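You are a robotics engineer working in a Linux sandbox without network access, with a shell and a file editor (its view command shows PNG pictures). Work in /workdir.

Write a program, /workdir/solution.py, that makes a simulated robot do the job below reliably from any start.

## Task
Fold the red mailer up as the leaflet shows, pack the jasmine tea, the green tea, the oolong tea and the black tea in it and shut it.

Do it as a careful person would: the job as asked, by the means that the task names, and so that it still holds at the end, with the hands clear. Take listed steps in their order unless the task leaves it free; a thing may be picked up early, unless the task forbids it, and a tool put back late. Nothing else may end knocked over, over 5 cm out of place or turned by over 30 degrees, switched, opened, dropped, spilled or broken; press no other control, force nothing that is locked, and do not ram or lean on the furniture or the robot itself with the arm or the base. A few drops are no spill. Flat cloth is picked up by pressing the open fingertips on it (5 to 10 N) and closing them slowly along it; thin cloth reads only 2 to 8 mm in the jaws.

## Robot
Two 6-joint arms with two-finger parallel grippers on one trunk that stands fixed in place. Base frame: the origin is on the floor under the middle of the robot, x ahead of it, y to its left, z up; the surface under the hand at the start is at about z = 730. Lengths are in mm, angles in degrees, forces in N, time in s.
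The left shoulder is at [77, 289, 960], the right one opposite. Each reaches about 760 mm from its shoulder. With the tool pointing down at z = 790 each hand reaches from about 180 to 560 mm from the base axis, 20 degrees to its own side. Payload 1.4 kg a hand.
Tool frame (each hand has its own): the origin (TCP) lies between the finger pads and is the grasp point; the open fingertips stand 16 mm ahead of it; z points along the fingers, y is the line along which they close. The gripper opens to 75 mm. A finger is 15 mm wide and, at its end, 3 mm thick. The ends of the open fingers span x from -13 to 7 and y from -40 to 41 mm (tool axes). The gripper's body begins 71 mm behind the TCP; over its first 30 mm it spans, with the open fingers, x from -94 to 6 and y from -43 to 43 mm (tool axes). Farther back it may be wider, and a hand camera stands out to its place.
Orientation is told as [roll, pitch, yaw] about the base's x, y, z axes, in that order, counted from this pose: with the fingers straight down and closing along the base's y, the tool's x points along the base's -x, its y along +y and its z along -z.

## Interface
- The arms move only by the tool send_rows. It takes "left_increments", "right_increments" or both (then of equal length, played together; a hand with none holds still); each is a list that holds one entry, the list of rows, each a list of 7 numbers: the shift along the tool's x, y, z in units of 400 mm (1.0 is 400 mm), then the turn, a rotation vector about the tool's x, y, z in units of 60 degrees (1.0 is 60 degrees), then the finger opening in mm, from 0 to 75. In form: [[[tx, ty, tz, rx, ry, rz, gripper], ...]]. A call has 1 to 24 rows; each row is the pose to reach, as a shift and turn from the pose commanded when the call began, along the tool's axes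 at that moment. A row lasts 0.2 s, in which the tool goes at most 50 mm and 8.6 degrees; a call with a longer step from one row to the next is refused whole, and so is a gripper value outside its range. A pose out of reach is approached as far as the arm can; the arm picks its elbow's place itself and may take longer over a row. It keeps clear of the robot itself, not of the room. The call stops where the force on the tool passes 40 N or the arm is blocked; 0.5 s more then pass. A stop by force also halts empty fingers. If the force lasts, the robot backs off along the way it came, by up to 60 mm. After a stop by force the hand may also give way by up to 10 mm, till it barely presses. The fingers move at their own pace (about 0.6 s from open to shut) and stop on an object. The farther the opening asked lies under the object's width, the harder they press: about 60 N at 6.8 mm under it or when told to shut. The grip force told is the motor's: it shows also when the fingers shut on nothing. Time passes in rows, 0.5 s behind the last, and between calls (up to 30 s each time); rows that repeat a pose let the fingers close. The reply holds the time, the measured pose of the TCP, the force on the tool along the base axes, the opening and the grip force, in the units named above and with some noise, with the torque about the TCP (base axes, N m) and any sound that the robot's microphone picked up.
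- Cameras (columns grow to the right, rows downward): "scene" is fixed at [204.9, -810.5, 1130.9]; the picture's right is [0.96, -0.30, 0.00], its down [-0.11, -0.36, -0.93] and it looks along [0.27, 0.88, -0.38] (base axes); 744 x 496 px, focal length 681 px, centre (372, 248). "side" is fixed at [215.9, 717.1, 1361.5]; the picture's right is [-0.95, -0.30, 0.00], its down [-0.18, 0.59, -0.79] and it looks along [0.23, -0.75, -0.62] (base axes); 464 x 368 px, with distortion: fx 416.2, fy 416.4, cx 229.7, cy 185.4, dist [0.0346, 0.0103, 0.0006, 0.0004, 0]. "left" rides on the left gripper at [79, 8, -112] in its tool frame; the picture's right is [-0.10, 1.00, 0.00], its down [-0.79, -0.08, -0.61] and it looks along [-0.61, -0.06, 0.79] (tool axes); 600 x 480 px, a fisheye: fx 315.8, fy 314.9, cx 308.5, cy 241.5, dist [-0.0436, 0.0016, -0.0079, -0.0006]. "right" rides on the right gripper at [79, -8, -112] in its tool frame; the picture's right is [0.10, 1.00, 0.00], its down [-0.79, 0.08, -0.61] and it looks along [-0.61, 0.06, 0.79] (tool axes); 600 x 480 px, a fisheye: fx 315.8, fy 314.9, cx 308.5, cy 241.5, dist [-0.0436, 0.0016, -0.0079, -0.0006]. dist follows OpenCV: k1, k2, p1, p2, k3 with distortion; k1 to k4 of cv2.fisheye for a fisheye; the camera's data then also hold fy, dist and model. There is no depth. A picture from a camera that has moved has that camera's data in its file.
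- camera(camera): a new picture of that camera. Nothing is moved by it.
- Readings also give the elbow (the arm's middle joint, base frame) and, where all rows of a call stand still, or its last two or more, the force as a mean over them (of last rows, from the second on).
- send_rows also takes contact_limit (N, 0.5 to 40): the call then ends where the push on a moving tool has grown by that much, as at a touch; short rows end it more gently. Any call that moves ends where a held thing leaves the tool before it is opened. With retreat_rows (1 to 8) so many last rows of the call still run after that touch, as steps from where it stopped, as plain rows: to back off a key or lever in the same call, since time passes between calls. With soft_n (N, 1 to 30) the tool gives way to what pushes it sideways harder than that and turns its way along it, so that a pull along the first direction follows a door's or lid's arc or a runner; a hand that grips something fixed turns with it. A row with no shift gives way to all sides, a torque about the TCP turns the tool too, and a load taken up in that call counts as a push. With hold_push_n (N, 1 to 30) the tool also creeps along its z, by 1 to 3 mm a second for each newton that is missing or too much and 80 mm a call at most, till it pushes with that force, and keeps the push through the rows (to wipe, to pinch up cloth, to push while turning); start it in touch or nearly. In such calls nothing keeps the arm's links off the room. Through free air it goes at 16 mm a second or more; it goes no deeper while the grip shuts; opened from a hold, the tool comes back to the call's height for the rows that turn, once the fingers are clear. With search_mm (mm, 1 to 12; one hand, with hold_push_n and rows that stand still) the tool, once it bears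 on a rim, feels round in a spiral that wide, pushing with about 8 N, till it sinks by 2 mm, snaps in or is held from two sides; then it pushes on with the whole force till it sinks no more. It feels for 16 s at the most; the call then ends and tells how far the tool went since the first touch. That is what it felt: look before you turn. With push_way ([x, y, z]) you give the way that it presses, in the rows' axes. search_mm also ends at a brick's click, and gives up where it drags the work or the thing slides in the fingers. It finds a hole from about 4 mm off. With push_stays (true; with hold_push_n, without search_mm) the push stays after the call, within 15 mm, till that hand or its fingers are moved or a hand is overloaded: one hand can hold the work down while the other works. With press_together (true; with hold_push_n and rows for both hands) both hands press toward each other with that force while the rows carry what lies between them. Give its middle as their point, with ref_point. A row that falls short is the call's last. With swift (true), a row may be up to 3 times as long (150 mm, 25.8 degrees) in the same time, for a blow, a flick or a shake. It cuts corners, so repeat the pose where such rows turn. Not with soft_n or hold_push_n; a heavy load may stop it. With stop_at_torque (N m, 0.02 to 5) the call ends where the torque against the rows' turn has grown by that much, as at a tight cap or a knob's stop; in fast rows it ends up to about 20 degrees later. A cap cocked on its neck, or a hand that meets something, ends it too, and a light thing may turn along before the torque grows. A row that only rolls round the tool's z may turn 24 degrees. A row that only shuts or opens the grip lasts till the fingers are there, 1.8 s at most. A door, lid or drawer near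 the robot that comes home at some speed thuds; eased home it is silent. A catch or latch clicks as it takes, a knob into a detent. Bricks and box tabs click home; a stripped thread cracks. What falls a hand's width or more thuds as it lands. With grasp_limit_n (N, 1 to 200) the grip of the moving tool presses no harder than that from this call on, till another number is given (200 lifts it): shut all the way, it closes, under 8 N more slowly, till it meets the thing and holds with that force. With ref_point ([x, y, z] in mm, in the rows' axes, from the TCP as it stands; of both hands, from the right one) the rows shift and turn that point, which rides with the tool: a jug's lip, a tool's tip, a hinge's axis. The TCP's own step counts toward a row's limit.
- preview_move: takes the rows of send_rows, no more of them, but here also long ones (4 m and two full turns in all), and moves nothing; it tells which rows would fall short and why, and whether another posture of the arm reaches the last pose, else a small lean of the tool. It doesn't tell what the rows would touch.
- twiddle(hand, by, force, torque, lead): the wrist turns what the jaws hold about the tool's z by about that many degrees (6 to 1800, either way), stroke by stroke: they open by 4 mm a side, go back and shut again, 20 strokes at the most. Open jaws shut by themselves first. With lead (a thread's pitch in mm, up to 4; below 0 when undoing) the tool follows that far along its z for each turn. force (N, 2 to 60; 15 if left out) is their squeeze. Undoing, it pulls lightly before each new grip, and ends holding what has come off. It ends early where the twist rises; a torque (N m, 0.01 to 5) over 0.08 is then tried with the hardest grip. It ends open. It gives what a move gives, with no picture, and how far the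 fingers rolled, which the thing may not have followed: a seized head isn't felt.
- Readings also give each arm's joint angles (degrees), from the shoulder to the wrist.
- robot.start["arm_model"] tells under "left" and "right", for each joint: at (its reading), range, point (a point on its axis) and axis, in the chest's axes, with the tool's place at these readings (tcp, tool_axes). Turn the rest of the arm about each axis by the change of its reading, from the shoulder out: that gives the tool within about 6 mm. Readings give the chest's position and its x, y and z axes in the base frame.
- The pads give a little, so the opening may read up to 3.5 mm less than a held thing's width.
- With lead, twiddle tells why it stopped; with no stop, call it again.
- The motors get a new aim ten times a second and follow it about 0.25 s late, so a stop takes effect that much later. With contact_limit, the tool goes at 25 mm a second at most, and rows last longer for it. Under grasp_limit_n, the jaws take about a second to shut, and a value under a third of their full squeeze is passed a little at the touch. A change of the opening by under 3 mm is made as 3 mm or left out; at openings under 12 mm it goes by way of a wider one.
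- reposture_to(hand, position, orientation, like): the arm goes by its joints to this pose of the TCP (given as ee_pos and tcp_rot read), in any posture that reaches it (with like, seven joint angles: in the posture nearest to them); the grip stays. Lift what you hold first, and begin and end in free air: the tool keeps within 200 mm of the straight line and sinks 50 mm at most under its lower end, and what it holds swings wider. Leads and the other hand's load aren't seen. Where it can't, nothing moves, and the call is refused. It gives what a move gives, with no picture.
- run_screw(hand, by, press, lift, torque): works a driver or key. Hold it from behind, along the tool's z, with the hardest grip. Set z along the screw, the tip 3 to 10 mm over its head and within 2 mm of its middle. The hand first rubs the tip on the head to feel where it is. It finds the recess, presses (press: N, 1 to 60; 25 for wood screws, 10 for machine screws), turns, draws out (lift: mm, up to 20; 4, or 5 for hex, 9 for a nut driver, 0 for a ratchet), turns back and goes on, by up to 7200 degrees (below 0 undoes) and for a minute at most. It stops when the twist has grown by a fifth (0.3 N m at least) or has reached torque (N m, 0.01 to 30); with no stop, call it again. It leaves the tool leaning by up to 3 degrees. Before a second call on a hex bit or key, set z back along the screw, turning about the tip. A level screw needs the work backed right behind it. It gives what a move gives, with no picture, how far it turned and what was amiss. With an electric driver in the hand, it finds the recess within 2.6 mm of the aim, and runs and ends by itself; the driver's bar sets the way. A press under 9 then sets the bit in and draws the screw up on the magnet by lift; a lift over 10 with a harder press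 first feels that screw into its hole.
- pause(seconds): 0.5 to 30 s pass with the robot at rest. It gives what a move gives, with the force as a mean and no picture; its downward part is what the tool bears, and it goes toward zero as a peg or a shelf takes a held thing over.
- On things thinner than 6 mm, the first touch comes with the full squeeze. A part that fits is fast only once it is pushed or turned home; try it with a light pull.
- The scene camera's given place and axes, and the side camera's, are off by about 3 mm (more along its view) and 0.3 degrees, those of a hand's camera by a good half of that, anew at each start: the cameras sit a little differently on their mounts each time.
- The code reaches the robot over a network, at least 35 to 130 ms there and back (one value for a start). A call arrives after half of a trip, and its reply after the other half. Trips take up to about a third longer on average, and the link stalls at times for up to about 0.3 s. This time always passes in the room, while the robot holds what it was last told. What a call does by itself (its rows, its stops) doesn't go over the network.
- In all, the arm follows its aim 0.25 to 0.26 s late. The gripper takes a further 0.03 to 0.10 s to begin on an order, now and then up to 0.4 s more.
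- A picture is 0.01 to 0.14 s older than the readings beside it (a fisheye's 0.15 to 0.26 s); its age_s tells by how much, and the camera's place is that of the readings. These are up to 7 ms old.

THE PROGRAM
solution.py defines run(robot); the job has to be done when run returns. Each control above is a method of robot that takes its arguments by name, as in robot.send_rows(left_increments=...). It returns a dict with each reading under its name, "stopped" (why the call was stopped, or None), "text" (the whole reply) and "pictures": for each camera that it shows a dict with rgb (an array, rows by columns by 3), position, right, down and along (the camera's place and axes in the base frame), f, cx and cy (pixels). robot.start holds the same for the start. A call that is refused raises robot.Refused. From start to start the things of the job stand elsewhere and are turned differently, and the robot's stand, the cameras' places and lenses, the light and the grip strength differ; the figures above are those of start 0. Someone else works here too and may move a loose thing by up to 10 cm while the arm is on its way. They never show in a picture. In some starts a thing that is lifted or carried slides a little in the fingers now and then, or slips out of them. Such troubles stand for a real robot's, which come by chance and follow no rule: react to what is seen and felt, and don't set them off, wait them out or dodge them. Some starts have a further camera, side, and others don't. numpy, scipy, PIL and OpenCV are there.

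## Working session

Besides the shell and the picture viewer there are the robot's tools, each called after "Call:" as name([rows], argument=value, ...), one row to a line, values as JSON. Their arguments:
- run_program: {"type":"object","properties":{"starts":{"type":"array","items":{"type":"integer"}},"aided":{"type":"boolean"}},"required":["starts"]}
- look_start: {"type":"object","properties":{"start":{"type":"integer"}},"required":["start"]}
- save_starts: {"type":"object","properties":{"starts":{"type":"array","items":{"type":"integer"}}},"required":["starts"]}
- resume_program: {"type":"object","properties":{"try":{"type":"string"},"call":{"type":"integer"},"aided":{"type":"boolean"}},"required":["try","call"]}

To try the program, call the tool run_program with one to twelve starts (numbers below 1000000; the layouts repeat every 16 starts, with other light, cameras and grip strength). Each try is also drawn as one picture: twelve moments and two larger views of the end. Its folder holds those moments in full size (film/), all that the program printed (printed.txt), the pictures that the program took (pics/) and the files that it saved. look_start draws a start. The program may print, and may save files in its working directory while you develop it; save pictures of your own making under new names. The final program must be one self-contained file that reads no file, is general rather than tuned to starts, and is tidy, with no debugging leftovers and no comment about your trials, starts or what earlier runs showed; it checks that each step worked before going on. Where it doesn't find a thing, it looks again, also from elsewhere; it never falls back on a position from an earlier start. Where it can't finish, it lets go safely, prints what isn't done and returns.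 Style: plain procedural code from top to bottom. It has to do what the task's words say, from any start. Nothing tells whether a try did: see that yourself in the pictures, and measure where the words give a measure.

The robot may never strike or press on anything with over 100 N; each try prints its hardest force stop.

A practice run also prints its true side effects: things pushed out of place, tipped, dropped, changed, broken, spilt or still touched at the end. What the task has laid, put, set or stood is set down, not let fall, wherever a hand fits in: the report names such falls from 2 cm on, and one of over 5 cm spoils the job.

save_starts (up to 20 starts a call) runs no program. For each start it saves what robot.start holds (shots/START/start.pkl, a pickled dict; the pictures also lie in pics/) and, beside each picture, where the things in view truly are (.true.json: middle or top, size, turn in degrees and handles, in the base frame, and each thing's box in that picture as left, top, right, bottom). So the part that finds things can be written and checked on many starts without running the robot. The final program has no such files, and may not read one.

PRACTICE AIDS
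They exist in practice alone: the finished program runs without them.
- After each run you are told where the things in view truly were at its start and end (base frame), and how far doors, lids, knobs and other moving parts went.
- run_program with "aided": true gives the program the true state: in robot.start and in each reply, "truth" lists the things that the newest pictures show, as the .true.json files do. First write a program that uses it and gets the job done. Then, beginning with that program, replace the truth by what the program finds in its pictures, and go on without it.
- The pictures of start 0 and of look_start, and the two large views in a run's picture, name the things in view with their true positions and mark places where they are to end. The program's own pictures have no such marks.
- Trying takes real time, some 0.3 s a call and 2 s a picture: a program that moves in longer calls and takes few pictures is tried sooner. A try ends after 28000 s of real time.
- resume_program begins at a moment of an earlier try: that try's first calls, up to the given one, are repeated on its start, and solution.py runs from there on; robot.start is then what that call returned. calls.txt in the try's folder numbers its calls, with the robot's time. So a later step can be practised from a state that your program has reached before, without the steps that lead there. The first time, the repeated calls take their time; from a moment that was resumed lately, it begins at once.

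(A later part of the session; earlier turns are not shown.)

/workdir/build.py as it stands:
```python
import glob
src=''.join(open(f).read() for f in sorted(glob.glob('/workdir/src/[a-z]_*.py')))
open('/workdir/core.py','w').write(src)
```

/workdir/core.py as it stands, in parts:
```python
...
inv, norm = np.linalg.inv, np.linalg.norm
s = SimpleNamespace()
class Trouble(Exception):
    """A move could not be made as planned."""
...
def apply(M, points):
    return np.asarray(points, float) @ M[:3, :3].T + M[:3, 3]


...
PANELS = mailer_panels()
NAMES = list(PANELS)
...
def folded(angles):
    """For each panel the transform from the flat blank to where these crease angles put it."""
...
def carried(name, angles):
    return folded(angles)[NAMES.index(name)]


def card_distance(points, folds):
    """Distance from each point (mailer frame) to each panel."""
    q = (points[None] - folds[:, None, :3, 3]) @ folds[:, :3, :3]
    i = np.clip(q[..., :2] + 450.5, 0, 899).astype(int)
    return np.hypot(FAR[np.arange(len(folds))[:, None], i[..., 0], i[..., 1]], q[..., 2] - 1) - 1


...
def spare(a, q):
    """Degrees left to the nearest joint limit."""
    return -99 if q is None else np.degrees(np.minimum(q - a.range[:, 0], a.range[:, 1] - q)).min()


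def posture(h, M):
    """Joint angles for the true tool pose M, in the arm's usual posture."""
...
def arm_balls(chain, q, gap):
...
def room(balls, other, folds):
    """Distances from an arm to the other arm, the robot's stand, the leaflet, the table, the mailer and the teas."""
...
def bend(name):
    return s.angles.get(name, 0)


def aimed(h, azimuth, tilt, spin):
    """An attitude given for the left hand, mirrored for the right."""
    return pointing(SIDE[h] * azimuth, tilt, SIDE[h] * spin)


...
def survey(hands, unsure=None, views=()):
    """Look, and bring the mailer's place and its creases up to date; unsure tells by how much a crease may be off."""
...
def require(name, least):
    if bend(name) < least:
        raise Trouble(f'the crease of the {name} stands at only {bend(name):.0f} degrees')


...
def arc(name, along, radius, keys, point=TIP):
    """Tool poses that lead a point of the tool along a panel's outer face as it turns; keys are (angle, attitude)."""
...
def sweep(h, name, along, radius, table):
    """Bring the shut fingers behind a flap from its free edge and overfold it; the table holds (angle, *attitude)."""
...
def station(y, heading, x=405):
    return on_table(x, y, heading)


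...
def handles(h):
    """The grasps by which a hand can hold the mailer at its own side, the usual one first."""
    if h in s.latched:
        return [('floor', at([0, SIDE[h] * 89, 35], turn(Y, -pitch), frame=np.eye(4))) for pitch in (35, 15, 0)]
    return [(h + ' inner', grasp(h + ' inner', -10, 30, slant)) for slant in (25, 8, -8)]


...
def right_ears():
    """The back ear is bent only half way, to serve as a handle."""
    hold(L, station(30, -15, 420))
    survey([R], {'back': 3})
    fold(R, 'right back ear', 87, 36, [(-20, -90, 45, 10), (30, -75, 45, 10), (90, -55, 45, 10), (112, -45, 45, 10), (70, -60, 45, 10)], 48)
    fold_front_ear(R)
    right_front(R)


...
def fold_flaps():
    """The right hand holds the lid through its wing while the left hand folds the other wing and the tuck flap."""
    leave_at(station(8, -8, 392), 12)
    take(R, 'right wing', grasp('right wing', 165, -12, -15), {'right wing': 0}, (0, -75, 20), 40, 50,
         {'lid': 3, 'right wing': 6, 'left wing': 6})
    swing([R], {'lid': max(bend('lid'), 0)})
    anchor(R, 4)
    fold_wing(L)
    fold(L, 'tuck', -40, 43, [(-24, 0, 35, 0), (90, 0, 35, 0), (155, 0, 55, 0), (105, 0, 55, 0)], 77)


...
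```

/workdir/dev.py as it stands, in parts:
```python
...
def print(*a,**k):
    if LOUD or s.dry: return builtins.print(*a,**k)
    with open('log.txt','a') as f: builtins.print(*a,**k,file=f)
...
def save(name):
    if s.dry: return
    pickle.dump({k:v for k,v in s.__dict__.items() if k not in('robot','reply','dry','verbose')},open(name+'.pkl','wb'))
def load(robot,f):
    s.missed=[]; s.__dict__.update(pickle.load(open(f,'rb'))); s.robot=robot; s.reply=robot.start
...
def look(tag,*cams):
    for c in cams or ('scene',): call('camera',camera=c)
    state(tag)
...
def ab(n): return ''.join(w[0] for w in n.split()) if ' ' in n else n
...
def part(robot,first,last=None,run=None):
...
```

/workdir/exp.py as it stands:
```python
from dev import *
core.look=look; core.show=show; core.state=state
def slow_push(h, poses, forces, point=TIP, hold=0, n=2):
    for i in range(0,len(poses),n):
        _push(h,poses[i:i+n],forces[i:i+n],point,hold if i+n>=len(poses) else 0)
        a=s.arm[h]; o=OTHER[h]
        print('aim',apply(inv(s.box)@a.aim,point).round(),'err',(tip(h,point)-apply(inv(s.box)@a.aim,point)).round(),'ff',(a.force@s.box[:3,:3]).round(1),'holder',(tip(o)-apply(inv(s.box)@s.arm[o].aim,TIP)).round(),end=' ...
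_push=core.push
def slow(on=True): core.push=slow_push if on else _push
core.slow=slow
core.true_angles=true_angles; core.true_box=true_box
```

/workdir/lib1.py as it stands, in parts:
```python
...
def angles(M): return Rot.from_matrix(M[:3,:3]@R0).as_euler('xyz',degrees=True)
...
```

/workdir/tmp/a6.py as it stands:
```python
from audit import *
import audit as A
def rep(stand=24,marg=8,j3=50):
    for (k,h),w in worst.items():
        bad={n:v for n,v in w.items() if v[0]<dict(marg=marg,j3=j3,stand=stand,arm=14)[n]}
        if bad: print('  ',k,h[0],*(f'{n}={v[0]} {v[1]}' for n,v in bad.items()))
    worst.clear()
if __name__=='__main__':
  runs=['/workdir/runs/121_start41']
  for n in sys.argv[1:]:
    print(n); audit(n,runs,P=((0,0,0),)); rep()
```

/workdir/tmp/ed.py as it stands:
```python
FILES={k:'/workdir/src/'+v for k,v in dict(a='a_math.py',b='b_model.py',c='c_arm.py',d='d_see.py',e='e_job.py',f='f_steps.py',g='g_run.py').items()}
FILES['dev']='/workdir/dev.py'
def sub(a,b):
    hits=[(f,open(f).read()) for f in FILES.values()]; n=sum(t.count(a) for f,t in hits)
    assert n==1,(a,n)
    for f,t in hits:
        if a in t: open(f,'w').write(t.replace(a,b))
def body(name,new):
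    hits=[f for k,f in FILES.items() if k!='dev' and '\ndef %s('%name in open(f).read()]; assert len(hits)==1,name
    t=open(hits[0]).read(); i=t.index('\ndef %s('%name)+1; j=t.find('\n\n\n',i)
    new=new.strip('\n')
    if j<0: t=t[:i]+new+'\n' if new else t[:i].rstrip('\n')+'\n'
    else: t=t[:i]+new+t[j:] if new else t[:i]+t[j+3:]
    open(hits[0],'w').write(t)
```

Call:
resume_program(try="121_start49", call=301, aided=true)

```text
start 49: the program ran to its end; ended at 499 s after 50 calls; force stops 0; side effects: present left inner is still touched; picture: runs/126_start49/film.png
truly, at the start (base frame, mm): red mailer middle [333.0, -17.0, 731.0], turned -107.0 degrees; jasmine tea middle [250.0, 349.0, 740.0], turned -163.0 degrees; red mailer inside top [337.0, -19.0, 732.0], turned -107.0 degrees; green tea middle [354.0, -274.0, 740.0], turned 140.0 degrees; oolong tea middle [361.0, 295.0, 740.0], turned -147.0 degrees; black tea middle [464.0, -277.0, 740.0], turned -173.0 degrees; red mailer left front ear middle [286.0, 116.0, 731.0], turned to -0.0 degrees (shut 90.0, open 0.0); red mailer left outer wall middle [369.0, 99.0, 731.0], turned to -0.0 degrees (shut 90.0, open 0.0); red mailer left wall top middle [378.0, 130.0, 731.0], turned to 0.0 degrees (shut 90.0, open 0.0); red mailer left inner wall middle [387.0, 160.0, 731.0], turned to 0.0 degrees (shut 90.0, open 0.0); red mailer front wall middle [252.0, 7.0, 731.0], turned to 0.0 degrees (shut 90.0, open 0.0); red mailer left back ear middle [447.0, 67.0, 731.0], turned to 0.0 degrees (shut 90.0, open 0.0); red mailer right front ear middle [220.0, -102.0, 731.0], turned to -0.0 degrees (shut 90.0, open 0.0); red mailer right outer wall middle [298.0, -134.0, 731.0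], turned to -0.0 degrees (shut 90.0, open 0.0); red mailer right wall top middle [289.0, -164.0, 731.0], turned to 0.0 degrees (shut 90.0, open 0.0); red mailer right inner wall middle [280.0, -195.0, 731.0], turned to 0.0 degrees (shut 90.0, open 0.0)
truly, at the end (base frame, mm): red mailer middle [427.0, 25.0, 731.0], turned -105.0 degrees; jasmine tea middle [250.0, 349.0, 740.0], turned -163.0 degrees; red mailer inside top [431.0, 24.0, 733.0], turned -105.0 degrees; green tea middle [357.0, -285.0, 740.0], turned 91.0 degrees; oolong tea middle [368.0, 342.0, 740.0], turned -81.0 degrees; black tea middle [464.0, -277.0, 740.0], turned -173.0 degrees; red mailer left inner wall middle [472.0, 193.0, 755.0], turned to 55.3 degrees (shut 90.0, open 0.0); red mailer left wall top middle [467.0, 174.0, 731.0], turned to -0.9 degrees (shut 90.0, open 0.0); red mailer left outer wall middle [459.0, 143.0, 731.0], turned to 0.0 degrees (shut 90.0, open 0.0); red mailer right back ear middle [455.0, -85.0, 767.0], turned to 65.8 degrees (shut 90.0, open 0.0); red mailer right inner wall middle [384.0, -138.0, 758.0], turned to 62.6 degrees (shut 90.0, open 0.0); red mailer left front ear middle [415.0, 120.0, 763.0], turned to 91.0 degrees (shut 90.0, open 0.0); red mailer right lid wing middle [520.0, -107.0, 824.0], turned to 0.2 degrees (shut 90.0, open 0.0); red mailer right wall top middle [388.0, -123.0, 732.0], turned to 0.9 degrees (shut 90.0, open 0.0); red mailer right outer wall middle [396.0, -92.0, 732.0], turned to 0.7 degrees (shut 90.0, open 0.0); red mailer left back ear middle [502.0, 100.0, 768.0], turned to 85.9 degrees (shut 90.0, open 0.0)
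truly, parts that move: red mailer left front ear turns from 90 (shut) to 0 (open) degrees: -0 at the start, -53.5 to 168.1 on the way, 91 at the end; red mailer left outer wall turns from 90 (shut) to 0 (open) degrees: -0 at the start, -2 to 3.8 on the way, 0 at the end; red mailer left wall top turns from 90 (shut) to 0 (open) degrees: 0 at the start, -0.9 to 9 on the way, -0.9 at the end; red mailer left inner wall turns from 90 (shut) to 0 (open) degrees: 0 at the start, 0 to 123.7 on the way, 55.3 at the end; red mailer front wall turns from 90 (shut) to 0 (open) degrees: 0 at the start, 0 to 160.8 on the way, 80.5 at the end; red mailer left back ear turns from 90 (shut) to 0 (open) degrees: 0 at the start, -1.1 to 158.7 on the way, 85.9 at the end; red mailer right front ear turns from 90 (shut) to 0 (open) degrees: -0 at the start, -53.5 to 2.4 on the way, -30.2 at the end; red mailer right outer wall turns from 90 (shut) to 0 (open) degrees: -0 at the start, -3.6 to 6.9 on the way, 0.7 at the end
from /workdir/runs/121_start49/c301.pkl
The mailer is folded, packed and shut.
```

```bash
cd /workdir/runs; cut -c1-220 126_start49/log.txt; ls 126_start49/pics | grep png | tr '\n' ' '
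```

```text
## right_ears call 301 t 450.4 real 501
swung r [   0.4 -174.8   24.3] g 1.8 35.4 F [5.5, -2.0, 2.0]  T 436 1 8  lfe=91 front=80 rfe=-30 ri=59 rbe=-2 back=50
  sv 308 off [-9.  1.] -0.5 moved 9 3 q 0.85 1s li 56/56
took l [-11.8 171.8  25.5] g 1.8 36.3 F [-2.2, -2.8, 0.3]  T 437 1 8  lfe=91 li=56 lbe=86 rfe=-30 ri=59 rbe=-1
swung l [-10.3 169.   24.3] g 1.8 36.0 F [-4.3, -3.3, 3.1]  T 431 24 -14  lfe=91 li=55 front=80 lbe=86 ri=59 lw=15 back=50
  sv 321 off [-6. -2.] 0.0 moved 6 1 q 0.94 1s back 49/50
aim [  78. -125.   23.] err [-1. -5. -9.] ff [0. 0. 0.] holder [-1. -3. -3.]  T 430 25 -14  lfe=91 li=55 lbe=86 ri=59 rbe=3
 T 430 25 -14  lfe=91 li=55 lbe=86 ri=59 rbe=3
aim [  65. -117.   42.] err [ 1. -8. -8.] ff [-0.3  0.3  0.3] holder [-1. -3. -3.]  T 429 25 -14 3 lfe=91 lo=3 li=55 lbe=86 ri=60 rbe=18
 T 429 25 -14 3 lfe=91 lo=3 li=55 lbe=86 ri=60 rbe=18
aim [  53. -102.   52.] err [-0. -5. -7.] ff [-0.3  0.6  0.2] holder [-1. -3. -3.]  T 427 25 -15 4 lfe=91 lo=4 li=55 lbe=86 ri=63 rbe=39
 T 427 25 -15 4 lfe=91 lo=4 li=55 lbe=86 ri=63 rbe=39
aim [ 49. -86.  55.] err [ -1.  -7. -10.] ff [-0.   0.9  0. ] holder [-2. -3. -3.]  T 427 25 -15 3 lfe=91 lo=3 li=55 ri=63 rbe=86 back=72
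 T 427 25 -15 3 lfe=91 lo=3 li=55 ri=63 rbe=86 back=71
aim [ 51. -71.  56.] err [-2. -3. -7.] ff [ 0.3  0.9 -0.3] holder [-1. -3. -3.]  T 427 25 -15  lfe=91 li=55 ri=63 rbe=124 back=52
 T 427 25 -15  lfe=91 li=55 ri=63 rbe=124 back=52
aim [ 52. -74.  54.] err [-2. -1. -6.] ff [ 0.3  0.9 -0.3] holder [-1. -3. -3.]  T 427 25 -15  lfe=91 li=55 ri=63 rbe=122 back=51
 T 427 25 -15  lfe=91 li=55 ri=63 rbe=122 back=51
over r [ 50.5 -75.   47.8] g 0.0 8.2 F [-1.6, 0.1, 2.9]  T 427 25 -15  lfe=91 li=55 ri=63 rbe=122 back=51
aim [ 50. -97.  49.] err [ 1. -1. -4.] ff [-0.1  0.6  0.1] holder [-1. -3. -3.]  T 427 25 -15  lfe=91 li=55 ri=63 rbe=85 back=52
aim [  52. -103.   46.] err [-2. -4. -5.] ff [-0.1  0.4  0.1] holder [-1. -3. -3.]  T 427 25 -15  lfe=91 li=55 lbe=86 ri=63 rbe=67
 T 427 25 -15  lfe=91 li=55 lbe=86 ri=63 rbe=68
  sv 349 off [-5.  5.] -0.6 moved 6 2 q 0.86 1s back 53/52? rbe 53/66
END T 427 25 -15  lfe=91 li=55 lbe=86 ri=63 rbe=66
real 582 clock 497.1 calls 351
343_left.png 348_scene.png 349_side.png 350_left.png 361_scene.png 362_side.png 363_right.png 367_scene.png 368_right.png 370_scene.png 371_right.png 373_scene.png 374_right.png 376_scene.png 377_right.png 379_scene.png 380_right.png 382_scene.png 383_right.png 386_scene.png 387_right.png 389_scene.png 390_side.png 391_right.png 392_left.png 393_right.png 
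```

```bash
cd /workdir/runs/126_start49/pics; python - <<'E'
from PIL import Image
import numpy as np
a=[np.array(Image.open(f'{k}_scene.png').convert('RGB').crop((230,150,470,370)).resize((480,440),Image.LANCZOS)) for k in (367,370,373,376)]
b=[np.array(Image.open(f'{k}_right.png').convert('RGB').crop((60,0,540,440))) for k in (368,371,374,377)]
Image.fromarray(np.vstack([np.hstack(a),np.hstack(b)])).save('/workdir/tmp/m.png')
E
```

```text
(no output)
```

View /workdir/tmp/m.png

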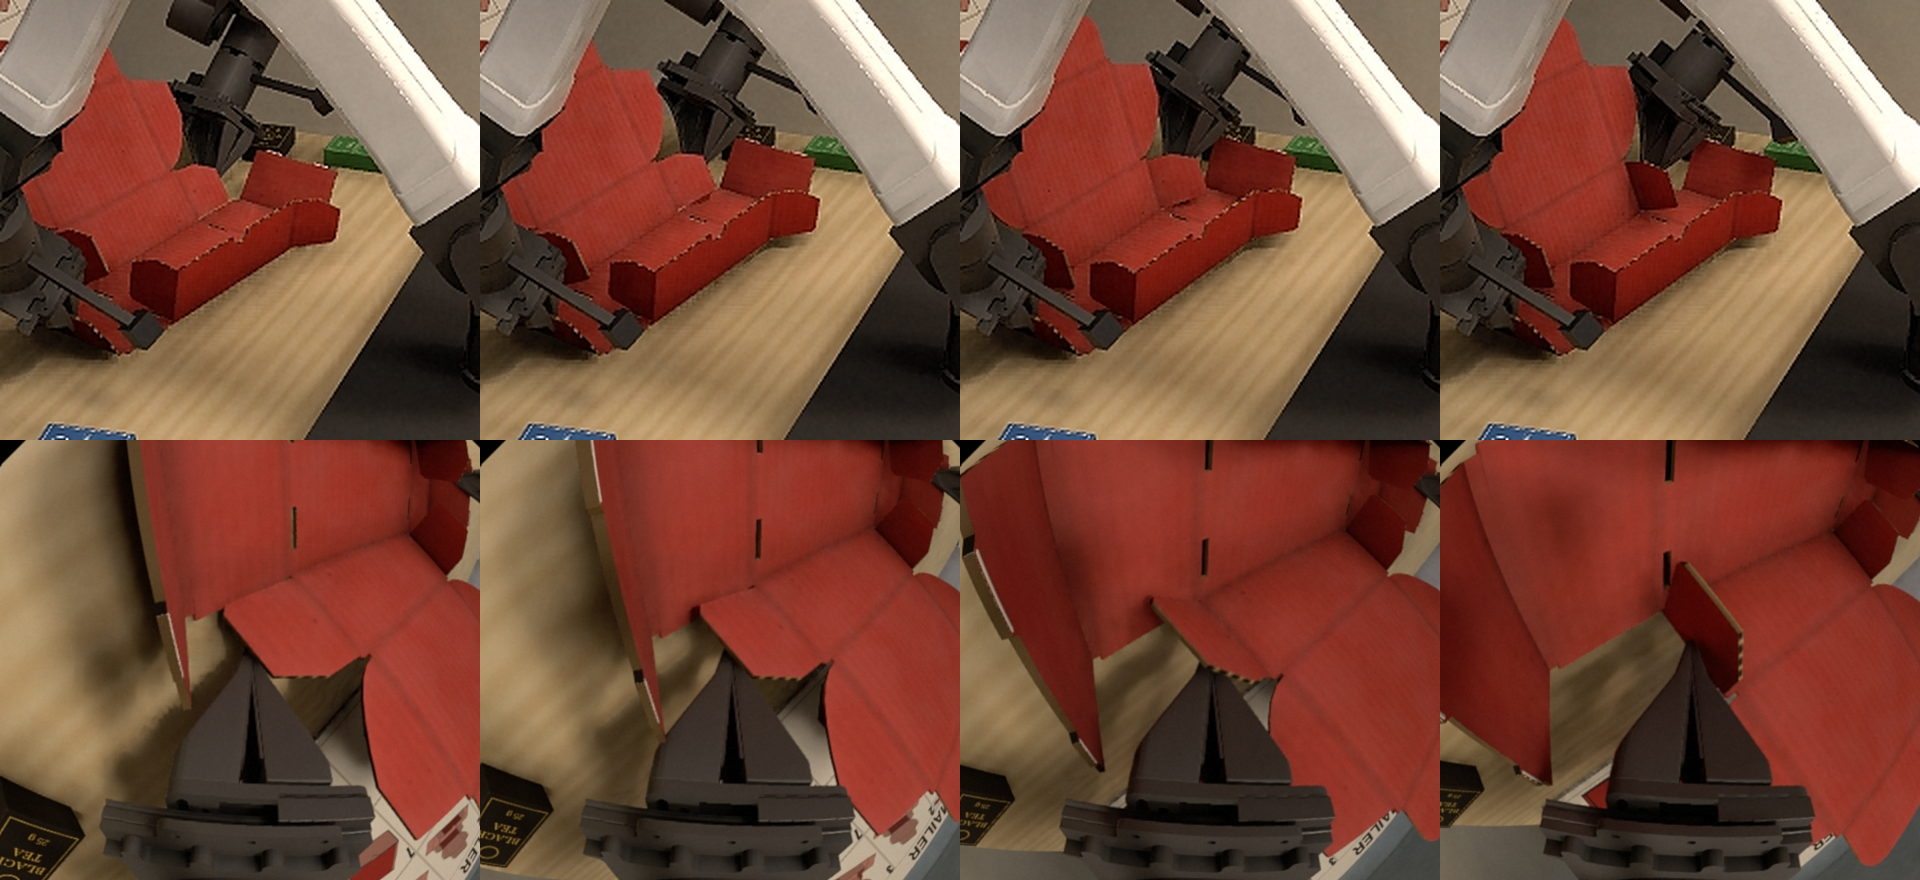

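```bash
cd /workdir/tmp; cat > r2.py <<'E'
from audit import *
import itertools
load(Rb,'/workdir/runs/121_start49/c301.pkl'); s.teas={}; s.box=station(30,-15,420); h=R
base={**s.angles,'back':50,'right back ear':0,'right wing':0,'lid':0}
other=arm_balls(s.arm[L].true,posture(L,s.box@carried('left inner',base)@handles(L)[0][1]),2)
def chk(angle,att,along,r,assumed,reals):
    s.angles={**base,'back':assumed}
    M=arc('right back ear',along,r,[(angle,aimed(h,*att)),(angle+.1,aimed(h,*att))])[0][0]
    q=posture(h,M)
    if spare(s.arm[h],q)<0: return None
    b=arm_balls(s.arm[h].true,q,0); o={}
    for back in reals:
        ang={**base,'back':back,'right back ear':max(angle,0)}
        d=card_distance(apply(inv(s.box),b[:,:3]),folded(ang))-b[:,3]; rr=room(b,other,folded(ang))
        for n in ('right wing','lid','back','right inner','right outer','front','right front ear'): o[ab(n)]=min(o.get(ab(n),99),d[NAMES.index(n)].min())
    ang={**base,'back':assumed,'right back ear':max(angle,0)}; d=card_distance(apply(inv(s.box),b[:,:3]),folded(ang))-b[:,3]
    o['ear']=d[NAMES.index('right back ear')][b[:,3]>3].min()+10
    o.update(marg=spare(s.arm[h],q),stand=rr['stand'],arm=rr['arm'],table=rr['table'],j3=np.degrees(q[2])-38)
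    return o
def fmt(o): return o and {k:round(v) for k,v in o.items() if v<18}
for a,r,att,reals in ((-30,62,(-90,45,10),(48,54)),(-30,38,(-90,45,10),(48,54)),(30,38,(-75,45,10),(50,70)),(60,38,(-65,45,10),(55,76)),(90,38,(-55,45,10),(55,76)),(112,38,(-45,45,10),(50,65))):
    print(a,att,'old',fmt(chk(max(a,-20),att,87,min(r,36) if r<60 else r,50,reals)),'new',fmt(chk(a,att,85,r,62,reals)))
    res=[]
    for at_ in itertools.product((-105,-90,-75,-60,-45),(30,38,45,55),(10,22,35,48)):
        o=chk(a,at_,85,r,62,reals)
        if o: res.append((round(min(o.values())),at_,fmt(o)))
    for x in sorted(res,key=lambda r:-r[0])[:5]: print('    ',x)
E
python r2.py
```

```text
-30 (-90, 45, 10) old {'table': 8} new {'table': 9}
     (10, (-90, 30, 10), {'rw': 15, 'table': 10})
     (10, (-90, 30, 22), {'rw': 10, 'table': 10})
     (10, (-90, 38, 10), {'table': 10})
     (10, (-75, 30, 10), {'table': 10})
     (10, (-75, 30, 22), {'table': 10})
-30 (-90, 45, 10) old {'ear': 6, 'table': 14} new {'ear': 15, 'table': 15}
     (15, (-90, 45, 10), {'ear': 15, 'table': 15})
     (14, (-90, 38, 22), {'rw': 15, 'ear': 14, 'table': 15})
     (14, (-90, 45, 22), {'ear': 14, 'table': 15})
     (11, (-90, 38, 48), {'rw': 14, 'ri': 17, 'ear': 11, 'table': 14})
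     (10, (-90, 38, 10), {'rw': 10, 'ear': 14, 'table': 15})
30 (-75, 45, 10) old {'ri': 17, 'ear': 10} new {'ri': 16, 'ear': 9}
     (12, (-60, 30, 48), {'ri': 15, 'ear': 12})
     (12, (-60, 38, 35), {'ri': 16, 'ear': 12})
     (11, (-105, 55, 10), {'ri': 12, 'ear': 11, 'table': 11})
     (11, (-60, 30, 22), {'rw': 14, 'ear': 11})
     (11, (-60, 30, 35), {'ear': 11})
60 (-65, 45, 10) old {'rw': 8, 'ear': 9} new {'rw': 12, 'ear': 10}
     (13, (-90, 45, 22), {'rw': 15, 'ear': 13})
     (12, (-105, 45, 48), {'rw': 12, 'ri': 13, 'ear': 15})
     (12, (-45, 55, 10), {'ri': 13, 'ear': 12})
     (11, (-75, 45, 10), {'rw': 14, 'ear': 11})
     (11, (-75, 45, 22), {'ear': 11})
90 (-55, 45, 10) old {'rw': -5, 'back': 14, 'ear': 16} new {'rw': 3, 'ear': 16}
     (15, (-60, 38, 48), {'ear': 15})
     (14, (-60, 45, 35), {'rw': 18, 'ri': 14, 'ear': 16})
     (14, (-45, 45, 22), {'rw': 14, 'ear': 14})
     (14, (-45, 45, 35), {'ear': 14})
     (14, (-45, 45, 48), {'ear': 14})
112 (-45, 45, 10) old {'rw': 10} new {}
     (20, (-45, 45, 22), {})
     (20, (-45, 45, 35), {})
     (19, (-45, 45, 10), {})
     (19, (-45, 45, 48), {})
     (18, (-60, 38, 48), {})
```

```bash
cd /workdir/tmp; cat > e4.py <<'E'
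from ed import *
body('fold','''
def fold(h, name, along, radius, table, enough, rise=0):
    """Sweep a flap over till its crease is seen to stay at enough degrees. Its wall gives way by rise degrees meanwhile.
    A sweep that has shoved the mailer does not count."""
    parent = PANELS[name][0]
    for _ in range(3):
        before, wall = bend(name), bend(parent)
        if before < enough:
            s.angles[parent] = wall + rise
            sweep(h, name, along, radius, table)
            s.angles[parent] = wall - 12 * ('ear' in name and bend(name) > 70 and not s.latched)
            if survey([h], {name: 10, parent: 8 if 'ear' in name else 4}).moved:
                s.angles[name] = min(before, bend(name))
    require(name, enough - 6)
''')
sub("fold(R, 'right back ear', 87, 36, [(-20, -90, 45, 10), (30, -75, 45, 10), (90, -55, 45, 10), (112, -45, 45, 10), (70, -60, 45, 10)], 48)",
    "fold(R, 'right back ear', 85, 38, [(-30, -90, 45, 15), (30, -68, 42, 28), (90, -52, 43, 38), (112, -45, 45, 35), (70, -60, 43, 35)], 48, 11)")
E
python e4.py; cd ..; python build.py; cd tmp; python a6.py right_ears; cd ..; cat > solution.py <<'E'
import sys; sys.path.insert(0,'/workdir')
from exp import *
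def run(robot):
    s.keep=0; core.slow(); core.fold_front_ear=lambda h:None; core.right_front=lambda h:None; part(robot,'right_ears','right_ears')
E
```

```text
right_earsTraceback (most recent call last):
  File "/workdir/tmp/a6.py", line 11, in <module>
    print(n); audit(n,runs,P=((0,0,0),)); rep()
              ~~~~~^^^^^^^^^^^^^^^^^^^^^
  File "/workdir/tmp/audit.py", line 50, in audit
    try: getattr(core,name)(*([L] if name=='shut' else []))
         ~~~~~~~~~~~~~~~~~~^^^^^^^^^^^^^^^^^^^^^^^^^^^^^^^^
  File "/workdir/core.py", line 1757, in right_ears
    fold(R, 'right back ear', 85, 38, [(-30, -90, 45, 15), (30, -68, 42, 28), (90, -52, 43, 38), (112, -45, 45, 35), (70, -60, 43, 35)], 48, 11)
    ~~~~^^^^^^^^^^^^^^^^^^^^^^^^^^^^^^^^^^^^^^^^^^^^^^^^^^^^^^^^^^^^^^^^^^^^^^^^^^^^^^^^^^^^^^^^^^^^^^^^^^^^^^^^^^^^^^^^^^^^^^^^^^^^^^^^^^^^^^^^
TypeError: fold() takes 6 positional arguments but 7 were given
```

Call:
resume_program(try="121_start49", call=301, aided=true)

```text
start 49: the program ran to its end; ended at 520 s after 60 calls; force stops 0; side effects: present left inner is still touched; picture: runs/127_start49/film.png
truly, at the start (base frame, mm): red mailer middle [333.0, -17.0, 731.0], turned -107.0 degrees; jasmine tea middle [250.0, 349.0, 740.0], turned -163.0 degrees; red mailer inside top [337.0, -19.0, 732.0], turned -107.0 degrees; green tea middle [354.0, -274.0, 740.0], turned 140.0 degrees; oolong tea middle [361.0, 295.0, 740.0], turned -147.0 degrees; black tea middle [464.0, -277.0, 740.0], turned -173.0 degrees; red mailer left front ear middle [286.0, 116.0, 731.0], turned to -0.0 degrees (shut 90.0, open 0.0); red mailer left outer wall middle [369.0, 99.0, 731.0], turned to -0.0 degrees (shut 90.0, open 0.0); red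 mailer left wall top middle [378.0, 130.0, 731.0], turned to 0.0 degrees (shut 90.0, open 0.0); red mailer left inner wall middle [387.0, 160.0, 731.0], turned to 0.0 degrees (shut 90.0, open 0.0); red mailer front wall middle [252.0, 7.0, 731.0], turned to 0.0 degrees (shut 90.0, open 0.0); red mailer left back ear middle [447.0, 67.0, 731.0], turned to 0.0 degrees (shut 90.0, open 0.0); red mailer right front ear middle [220.0, -102.0, 731.0], turned to -0.0 degrees (shut 90.0, open 0.0); red mailer right outer wall middle [298.0, -134.0, 731.0], turned to -0.0 degrees (shut 90.0, open 0.0); red mailer right wall top middle [289.0, -164.0, 731.0], turned to 0.0 degrees (shut 90.0, open 0.0); red mailer right inner wall middle [280.0, -195.0, 731.0], turned to 0.0 degrees (shut 90.0, open 0.0)
truly, at the end (base frame, mm): red mailer middle [420.0, 35.0, 732.0], turned -107.0 degrees; jasmine tea middle [250.0, 349.0, 740.0], turned -163.0 degrees; red mailer inside top [424.0, 34.0, 733.0], turned -107.0 degrees; green tea middle [357.0, -285.0, 740.0], turned 91.0 degrees; oolong tea middle [368.0, 342.0, 740.0], turned -81.0 degrees; black tea middle [464.0, -277.0, 740.0], turned -173.0 degrees; red mailer left inner wall middle [471.0, 200.0, 755.0], turned to 57.6 degrees (shut 90.0, open 0.0); red mailer left wall top middle [466.0, 182.0, 732.0], turned to -1.2 degrees (shut 90.0, open 0.0); red mailer right inner wall middle [370.0, -126.0, 758.0], turned to 62.8 degrees (shut 90.0, open 0.0); red mailer left outer wall middle [456.0, 152.0, 732.0], turned to 0.0 degrees (shut 90.0, open 0.0); red mailer right back ear middle [438.0, -74.0, 766.0], turned to 65.3 degrees (shut 90.0, open 0.0); red mailer right wall top middle [375.0, -111.0, 732.0], turned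 to 1.1 degrees (shut 90.0, open 0.0); red mailer right outer wall middle [384.0, -81.0, 732.0], turned to 0.5 degrees (shut 90.0, open 0.0); red mailer left front ear middle [412.0, 131.0, 763.0], turned to 90.9 degrees (shut 90.0, open 0.0); red mailer right front ear middle [318.0, -48.0, 757.0], turned to -30.7 degrees (shut 90.0, open 0.0); red mailer right lid wing middle [488.0, -93.0, 836.0], turned to 17.4 degrees (shut 90.0, open 0.0)
truly, parts that move: red mailer left front ear turns from 90 (shut) to 0 (open) degrees: -0 at the start, -0 to 91.1 on the way, 90.9 at the end; red mailer left outer wall turns from 90 (shut) to 0 (open) degrees: -0 at the start, -0.1 to 5.7 on the way, 0 at the end; red mailer left wall top turns from 90 (shut) to 0 (open) degrees: 0 at the start, -1.2 to 0.1 on the way, -1.2 at the end; red mailer left inner wall turns from 90 (shut) to 0 (open) degrees: 0 at the start, 0 to 58.1 on the way, 57.6 at the end; red mailer front wall turns from 90 (shut) to 0 (open) degrees: 0 at the start, 0 to 80.5 on the way, 80.5 at the end; red mailer left back ear turns from 90 (shut) to 0 (open) degrees: 0 at the start, 0 to 86 on the way, 85.9 at the end; red mailer right front ear turns from 90 (shut) to 0 (open) degrees: -0 at the start, -33.2 to -0 on the way, -30.7 at the end; red mailer right outer wall turns from 90 (shut) to 0 (open) degrees: -0 at the start, -11.8 to 1.3 on the way, 0.5 at the end
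from /workdir/runs/121_start49/c301.pkl
The mailer is folded, packed and shut.
```

```bash
cd /workdir; cut -c1-220 runs/127_start49/log.txt | tail -14; cat > solution.py <<'E'
import sys; sys.path.insert(0,'/workdir')
from exp import *
_t=core.trace; n=[0]
def tr(tag,*a):
    _t(tag,*a)
    if tag.startswith('carried'):
        n[0]+=1
        if n[0]==3: raise Trouble('test')
def run(robot): s.keep=0; core.trace=tr; part(robot,'shutleft')
E
```

```text
aim [  39. -120.   37.] err [ 1. -5. -7.] ff [-0.4  0.2  0.1] holder [-3.  5. -3.]  T 418 37 -18  lfe=91 li=58 lbe=86 rt=1 ri=63 rbe=44 rw=17
aim [  33. -111.   41.] err [-0. -5. -7.] ff [-0.4  0.5  0.1] holder [-3.  5. -3.]  T 418 37 -18  lfe=91 li=58 lbe=86 rt=1 ri=63 rbe=64 rw=17
aim [  29. -106.   42.] err [ 1. -3. -7.] ff [-0.3  0.6  0.1] holder [-3.  5. -3.]  T 418 37 -18 1 lfe=91 lt=-1 li=58 rfe=-31 rt=1 ri=63 rbe=76 rw=17
aim [ 24. -94.  43.] err [-3. -3. -8.] ff [-0.1  0.8  0. ] holder [-2.  5. -3.]  T 419 36 -18  lfe=91 lt=-1 li=58 rfe=-31 rt=1 ri=63 rbe=96 rw=17
aim [ 23. -87.  43.] err [-3. -3. -8.] ff [-0.   0.8  0. ] holder [-3.  5. -3.]  T 419 36 -18  lfe=91 lt=-1 li=58 rfe=-31 rt=1 ri=63 rbe=104 rw=17
aim [ 27. -78.  44.] err [-1. -2. -5.] ff [ 0.2  0.9 -0. ] holder [-3.  5. -3.]  T 419 36 -17  lfe=91 lt=-1 li=58 rt=1 ri=63 rbe=117 rw=17 back=64
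aim [ 28. -73.  44.] err [ 1. -1. -3.] ff [ 0.4  0.9 -0.1] holder [-3.  5. -3.]  T 420 36 -17  lfe=91 lt=-1 li=58 rt=1 ri=63 rbe=124 rw=17 back=63
aim [ 26. -75.  41.] err [ 3.  1. -0.] ff [ 0.4  0.9 -0.1] holder [-3.  4. -3.]  T 420 36 -17  lfe=91 lt=-1 li=58 rt=1 ri=63 rbe=123 rw=17 back=63
over r [ 28.8 -74.1  40.5] g 0.0 8.2 F [1.6, 0.1, 3.1]  T 420 36 -17  lfe=91 lt=-1 li=58 rt=1 ri=63 rbe=123 rw=17 back=63
aim [ 23. -91.  37.] err [ 4. -1. -1.] ff [ 0.   0.7 -0. ] holder [-3.  4. -3.]  T 420 36 -17  lfe=91 lt=-1 li=58 rfe=-31 rt=1 ri=63 rbe=104 rw=17
aim [  27. -104.   36.] err [ 0. -4. -6.] ff [-0.1  0.4  0. ] holder [-3.  4. -3.]  T 420 36 -17  lfe=91 lt=-1 li=58 rfe=-31 rt=1 ri=63 rbe=84 rw=17
  sv 359 off [-7. -1.] -0.5 moved 8 0 q 0.84 1s back 62/63? rbe 65/65 rw 0/17
END T 420 35 -17  lfe=91 lt=-1 li=58 rfe=-31 rt=1 ri=63 rbe=65 rw=17
real 108 clock 518.8 calls 361
```

Call:
resume_program(try="121_start40", call=775, aided=true)

```text
start 40: the program ran to its end; ended at 1262 s after 59 calls; force stops 0; side effects: none; picture: runs/128_start40/film.png
truly, at the start (base frame, mm): red mailer middle [325.0, 32.0, 731.0], turned -118.0 degrees; jasmine tea middle [497.0, 277.0, 740.0], turned 107.0 degrees; red mailer inside top [328.0, 30.0, 732.0], turned -118.0 degrees; green tea middle [315.0, -230.0, 740.0], turned 30.0 degrees; oolong tea middle [270.0, 315.0, 740.0], turned -53.0 degrees; black tea middle [414.0, -290.0, 740.0], turned -119.0 degrees; red mailer right back ear middle [345.0, -108.0, 731.0], turned to 0.0 degrees (shut 90.0, open 0.0); red mailer right outer wall middle [267.0, -75.0, 731.0], turned to -0.0 degrees (shut 90.0, open 0.0); red mailer right wall top middle [252.0, -103.0, 731.0], turned to 0.0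 degrees (shut 90.0, open 0.0); red mailer right inner wall middle [237.0, -131.0, 731.0], turned to 0.0 degrees (shut 90.0, open 0.0); red mailer back wall middle [400.0, -8.0, 731.0], turned to -0.0 degrees (shut 90.0, open 0.0); red mailer right lid wing middle [426.0, -140.0, 731.0], turned to 0.0 degrees (shut 90.0, open 0.0); red mailer right front ear middle [197.0, -28.0, 731.0], turned to -0.0 degrees (shut 90.0, open 0.0); red mailer lid middle [474.0, -48.0, 731.0], turned to -0.0 degrees (shut 90.0, open 0.0); red mailer front wall middle [250.0, 73.0, 731.0], turned to 0.0 degrees (shut 90.0, open 0.0); red mailer left front ear middle [305.0, 172.0, 731.0], turned to -0.0 degrees (shut 90.0, open 0.0)
truly, at the end (base frame, mm): red mailer left wall top middle [403.0, 95.0, 790.0], turned to 88.3 degrees (shut 90.0, open 0.0); red mailer right wall top middle [386.0, -83.0, 790.0], turned to 85.8 degrees (shut 90.0, open 0.0); red mailer left outer wall middle [403.0, 98.0, 761.0], turned to 89.5 degrees (shut 90.0, open 0.0); red mailer right outer wall middle [386.0, -86.0, 761.0], turned to 89.5 degrees (shut 90.0, open 0.0); red mailer left lid wing middle [401.0, 86.0, 766.0], turned to 94.8 degrees (shut 90.0, open 0.0); red mailer right lid wing middle [387.0, -76.0, 766.0], turned to 89.0 degrees (shut 90.0, open 0.0); red mailer left inner wall middle [402.0, 92.0, 761.0], turned to 91.0 degrees (shut 90.0, open 0.0); red mailer right inner wall middle [387.0, -80.0, 761.0], turned to 93.5 degrees (shut 90.0, open 0.0); red mailer lid middle [394.0, 6.0, 788.0], turned to 91.0 degrees (shut 90.0, open 0.0); red mailer front wall middle [338.0, 11.0, 760.0], turned to 89.2 degrees (shut 90.0, open 0.0); red mailer tuck flap middle [340.0, 11.0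, 759.0], turned to 88.7 degrees (shut 90.0, open 0.0); red mailer back wall middle [450.0, 1.0, 761.0], turned to 91.3 degrees (shut 90.0, open 0.0)
truly, parts that move: red mailer right back ear turns from 90 (shut) to 0 (open) degrees: 0 at the start, 0 to 0 on the way, 0 at the end; red mailer right outer wall turns from 90 (shut) to 0 (open) degrees: -0 at the start, -0 to 89.5 on the way, 89.5 at the end; red mailer right wall top turns from 90 (shut) to 0 (open) degrees: 0 at the start, 0 to 85.8 on the way, 85.8 at the end; red mailer right inner wall turns from 90 (shut) to 0 (open) degrees: 0 at the start, 0 to 93.5 on the way, 93.5 at the end; red mailer back wall turns from 90 (shut) to 0 (open) degrees: -0 at the start, -0 to 91.3 on the way, 91.3 at the end; red mailer right lid wing turns from 90 (shut) to 0 (open) degrees: 0 at the start, 0 to 89.1 on the way, 89 at the end; red mailer right front ear turns from 90 (shut) to 0 (open) degrees: -0 at the start, -0 to 89.5 on the way, 89.5 at the end; red mailer lid turns from 90 (shut) to 0 (open) degrees: -0 at the start, -2.5 to 91.1 on the way, 91 at the end
from /workdir/runs/121_start40/c775.pkl
792 TROUBLE test [('shut', 1932), ('tuck_in', 1923), ('tr', 8)]
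The mailer is folded, packed and shut.
```

```bash
cd /workdir; cut -c1-220 runs/128_start40/log.txt | tail -24
```

```text
## shut left call 775 t 1172.1 real 0
  off 777 left [ 35.2  35.  -59.5  30.    9.1 -44.9] [-5.6, 0.4, -0.9] []
  sv 781 off [12.  2.] -0.7 moved 9 1 q 0.94 0s rw 102/89
rammed l [ 23.7   1.3 129.1] g 54.3 0.4 F [-2.6, 1.1, -1.7]  T 395 7 -6  rt=86 back=89 rw=89 lid=-2 front=90 li=91 lt=88 lo=90 lw=95 tuck=111
pinched l [ 44.    1.3 136.5] g 50.0 16.9 F [9.2, -7.6, 0.1]  T 400 6 -8  rt=86 back=90 rw=89 lid=1 front=90 li=91 lt=88 lo=90 lw=95 tuck=91
carried [  7.8   0.  130.5] l [  9.1   5.1 125.6] g 50.0 17.4 F [5.8, -5.1, -0.7]  T 396 7 -7  rt=86 back=91 rw=89 lid=18 front=90 li=91 lt=88 lo=90 lw=95 tuck=86
carried [-13.2   0.  105.7] l [ -9.7   3.9 112. ] g 50.0 18.0 F [3.1, -4.2, 2.4]  T 394 7 -7  rt=86 back=91 rw=89 lid=32 front=90 li=91 lt=88 lo=90 lw=95 tuck=83
  sv 791 off [4. 1.] -0.4 moved 5 0 q 0.96 0s lid 33/32 tuck 136/83 rw 102/89
carried [-22.8   0.   75.7] l [-15.7   2.8  93.6] g 50.2 18.3 F [-2.4, 0.3, 8.5]  T 395 4 -6  rt=86 back=90 rw=89 lid=49 front=90 li=91 lt=88 lo=90 lw=95 tuck=82
TROUBLE test [('shut', 1932), ('tuck_in', 1923), ('tr', 8)] T 395 4 -6  rt=86 back=90 rw=89 lid=49 front=90 li=91 lt=88 lo=90 lw=95 tuck=82
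  sv 809 off [ 4. -1.] 0.4 moved 13 3 q 0.87 3s lid 19/18 tuck 82/81 lw 95/95 rw 89/89
  sv 813 off [ 7. -0.] 0.2 moved 3 0 q 0.91 0s 
rammed l [  4.   -0.7 129.9] g 55.0 0.4 F [-8.4, 6.3, -0.7]  T 391 5 -5  rt=86 ri=94 back=90 rw=89 lid=19 front=90 li=91 lt=88 lw=95 tuck=126
pinched l [ 20.7   0.5 135.3] g 29.1 2.1 F [5.1, -5.6, -0.2]  T 394 5 -5  rt=86 ri=94 back=90 rw=89 lid=24 front=90 li=91 lt=88 lw=95 tuck=131
carried [ -2.5   0.  120.7] l [ -4.6   1.5 114.1] g 26.5 2.0 F [5.4, -6.3, 0.4]  T 393 5 -5  rt=86 ri=94 back=91 rw=89 lid=44 front=90 li=91 lt=88 lw=95 tuck=131
carried [-16.3   0.   99.5] l [-17.3   1.9  98.2] g 26.5 2.2 F [-0.2, 0.6, 5.4]  T 392 5 -5  rt=86 back=91 rw=89 rfe=90 lid=57 front=90 li=91 lt=88 lw=95 tuck=129
  sv 823 off [5. 1.] -0.1 moved 8 0 q 0.96 0s lid 50/57
carried [-22.8   0.   75.7] l [-25.2   3.3  76.5] g 26.6 1.9 F [-1.1, -0.4, 5.4]  T 397 6 -5  rt=86 ri=94 rw=89 rfe=90 lid=72 front=90 li=91 lt=88 lw=95 tuck=130
opened l [-37.4  -1.4  74.6] g 66.5 0.9 F [-4.8, 5.1, 1.1]  T 399 5 -5  rt=86 ri=94 rw=89 rfe=90 lid=78 front=90 li=91 lt=88 lw=95 tuck=100
pressed l [-12.2   0.3  60.4] g 66.5 0.5 F [4.0, -1.6, 13.4]  T 394 6 -5  rt=86 ri=94 rw=89 rfe=90 lid=91 front=89 li=91 lt=88 lw=95 tuck=93
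free l [-51.8   4.3 119.5] g 66.4 0.0 F [0.7, 0.2, -3.0]  T 394 6 -5  rt=86 rw=89 rfe=90 lid=91 front=89 li=91 lt=88 lo=90 lw=95 tuck=89
  sv 832 off [ 2. -0.] -0.2 moved 1 0 q 0.90 1s lid 85/91
END T 394 6 -5  ro=90 rt=86 ri=94 back=91 rw=89 lid=91 front=89 li=91 lt=88 lo=90 lw=95 tuck=89
real 100 clock 1260.0 calls 834
```

```bash
cd /workdir; cut -c1-220 runs/127_start49/log.txt | head -22; sed -n 1,14p runs/128_start40/calls.txt | cut -c1-100; cat > solution.py <<'E'
import sys; sys.path.insert(0,'/workdir')
from exp import *
import exp
_t=core.trace
def tr(tag,*a):
    _t(tag,*a)
    if tag.startswith('pinched'): look('',L,'scene'); raise ValueError
def sp(h,poses,forces,point=TIP,hold=0):
    exp.slow_push(h,poses,forces,point,hold,n=99); look('',h)
def run(robot): s.keep=0; s.mute=('top','outer','inner','wing','ear','front'); core.trace=tr; core.push=sp; part(robot,'shutleft')
E
```

```text
## right_ears call 301 t 450.4 real 0
swung r [   0.4 -174.8   24.4] g 1.8 35.6 F [5.1, -2.9, 1.5]  T 436 1 8  lfe=91 front=80 rfe=-31 ri=59 rbe=-2 back=50
  sv 308 off [-9.  1.] -0.5 moved 9 3 q 0.84 1s li 57/56
took l [-11.2 171.3  25.8] g 1.8 35.8 F [0.6, -0.5, 1.0]  T 437 1 8  lfe=91 li=56 lbe=86 rfe=-31 ri=59 rbe=-1
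swung l [-10.4 169.5  24.2] g 1.8 36.0 F [-5.1, -2.9, 4.1]  T 429 25 -14  lfe=91 li=55 front=80 lbe=86 ri=59 lw=15 back=50
  sv 321 off [-7. -2.] -0.3 moved 4 1 q 0.93 1s front 84/80 back 48/50
aim [  78. -126.   22.] err [-1. -6. -7.] ff [0. 0. 0.] holder [-1. -3. -3.]  T 428 26 -14  lfe=91 li=56 lbe=86 ri=59 rbe=5
aim [  72. -127.   25.] err [ 1. -6. -9.] ff [0. 0. 0.] holder [-1. -2. -3.]  T 428 26 -14  lfe=91 li=56 lbe=86 ri=59 rbe=6
aim [  60. -121.   39.] err [  8. -10.  -5.] ff [-0.4  0.2  0.2] holder [-2. -2. -3.]  T 425 27 -15 4 lfe=91 lo=4 li=56 lbe=86 ro=-3 ri=62 rbe=8
aim [  55. -118.   42.] err [ 13. -13.  -7.] ff [-0.4  0.2  0.2] holder [-2. -2. -3.]  T 422 27 -16 4 lfe=91 lo=4 lt=-1 li=56 lbe=86 ro=-4 ri=65 rbe=6
aim [  36. -103.   47.] err [ 23. -28. -10.] ff [-0.3  0.5  0.2] holder [-2. -1. -3.]  T 416 31 -18 5 lfe=91 lo=5 lt=-1 li=56 lbe=86 ro=-6 ri=69 rbe=2
aim [ 33. -98.  49.] err [ 29. -33. -12.] ff [-0.3  0.6  0.2] holder [-2. -1. -3.]  T 416 32 -19 6 lfe=91 lo=6 lt=-1 li=56 lbe=86 ro=-8 ri=72 rbe=-3
aim [ 26. -83.  50.] err [ 33. -42. -14.] ff [-0.1  0.8  0.1] holder [-3.  5. -3.]  T 413 41 -20 6 lfe=91 lo=6 lt=-1 li=58 lbe=86 ro=-10 ri=78 rbe=-9
aim [ 25. -77.  51.] err [ 37. -49. -17.] ff [-0.   0.8  0. ] holder [-3.  5. -2.]  T 413 41 -20 5 lfe=91 lo=5 lt=-1 li=58 lbe=86 ro=-12 rt=1 ri=82 rbe=-13
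aim [ 27. -66.  50.] err [ 14. -15.  -6.] ff [ 0.2  0.9 -0.1] holder [-2.  6. -2.]  T 420 41 -18 3 lfe=91 lo=3 lt=-1 li=58 lbe=86 rt=1 ri=63 rbe=45 rw=36
aim [ 28. -61.  50.] err [ 14. -18.  -7.] ff [ 0.3  0.9 -0.2] holder [-2.  6. -2.]  T 420 41 -18 3 lfe=91 lo=3 lt=-1 li=58 lbe=86 rt=1 ri=63 rbe=47 rw=38
aim [ 28. -61.  50.] err [ 14. -18.  -7.] ff [ 0.3  0.9 -0.2] holder [-2.  6. -2.]  T 420 41 -18 3 lfe=91 lo=3 lt=-1 li=58 lbe=86 rt=1 ri=63 rbe=47 rw=38
over r [ 41.8 -79.5  43.2] g 0.0 8.3 F [-3.3, -8.4, 4.6]  T 420 41 -18 3 lfe=91 lo=3 lt=-1 li=58 lbe=86 rt=1 ri=63 rbe=47 rw=38
aim [ 33. -83.  48.] err [ 4. -5. -4.] ff [ 0.   0.7 -0. ] holder [-2.  6. -3.]  T 419 40 -18 2 lfe=91 lo=2 li=58 lbe=86 rt=1 ri=63 rbe=33 rw=26
aim [  41. -104.   44.] err [ 4. -2. -3.] ff [-0.1  0.4  0.1] holder [-2.  5. -2.]  T 421 39 -17  lfe=91 li=58 lbe=86 rt=1 ri=63 rbe=25 rw=17
  sv 340 off [-6.  4.] -0.9 moved 18 4 q 0.88 1s back 68/50? rbe 13/22 rw 0/17
aim [  70. -126.   28.] err [-1. -4. -7.] ff [0. 0. 0.] holder [-3.  5. -2.]  T 422 38 -17  lfe=91 lt=-1 li=58 lbe=86 rt=1 ri=63 rbe=22 rw=17
1 0.9 s reposture_to
2 1.8 s reposture_to
3 4.5 s send_rows
4 7.0 s send_rows
5 7.1 s camera
6 7.2 s camera
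7 7.8 s camera
8 8.0 s camera
9 10.6 s send_rows
10 10.8 s camera
11 13.7 s send_rows
12 13.8 s camera
13 17.2 s send_rows
14 17.3 s camera
```

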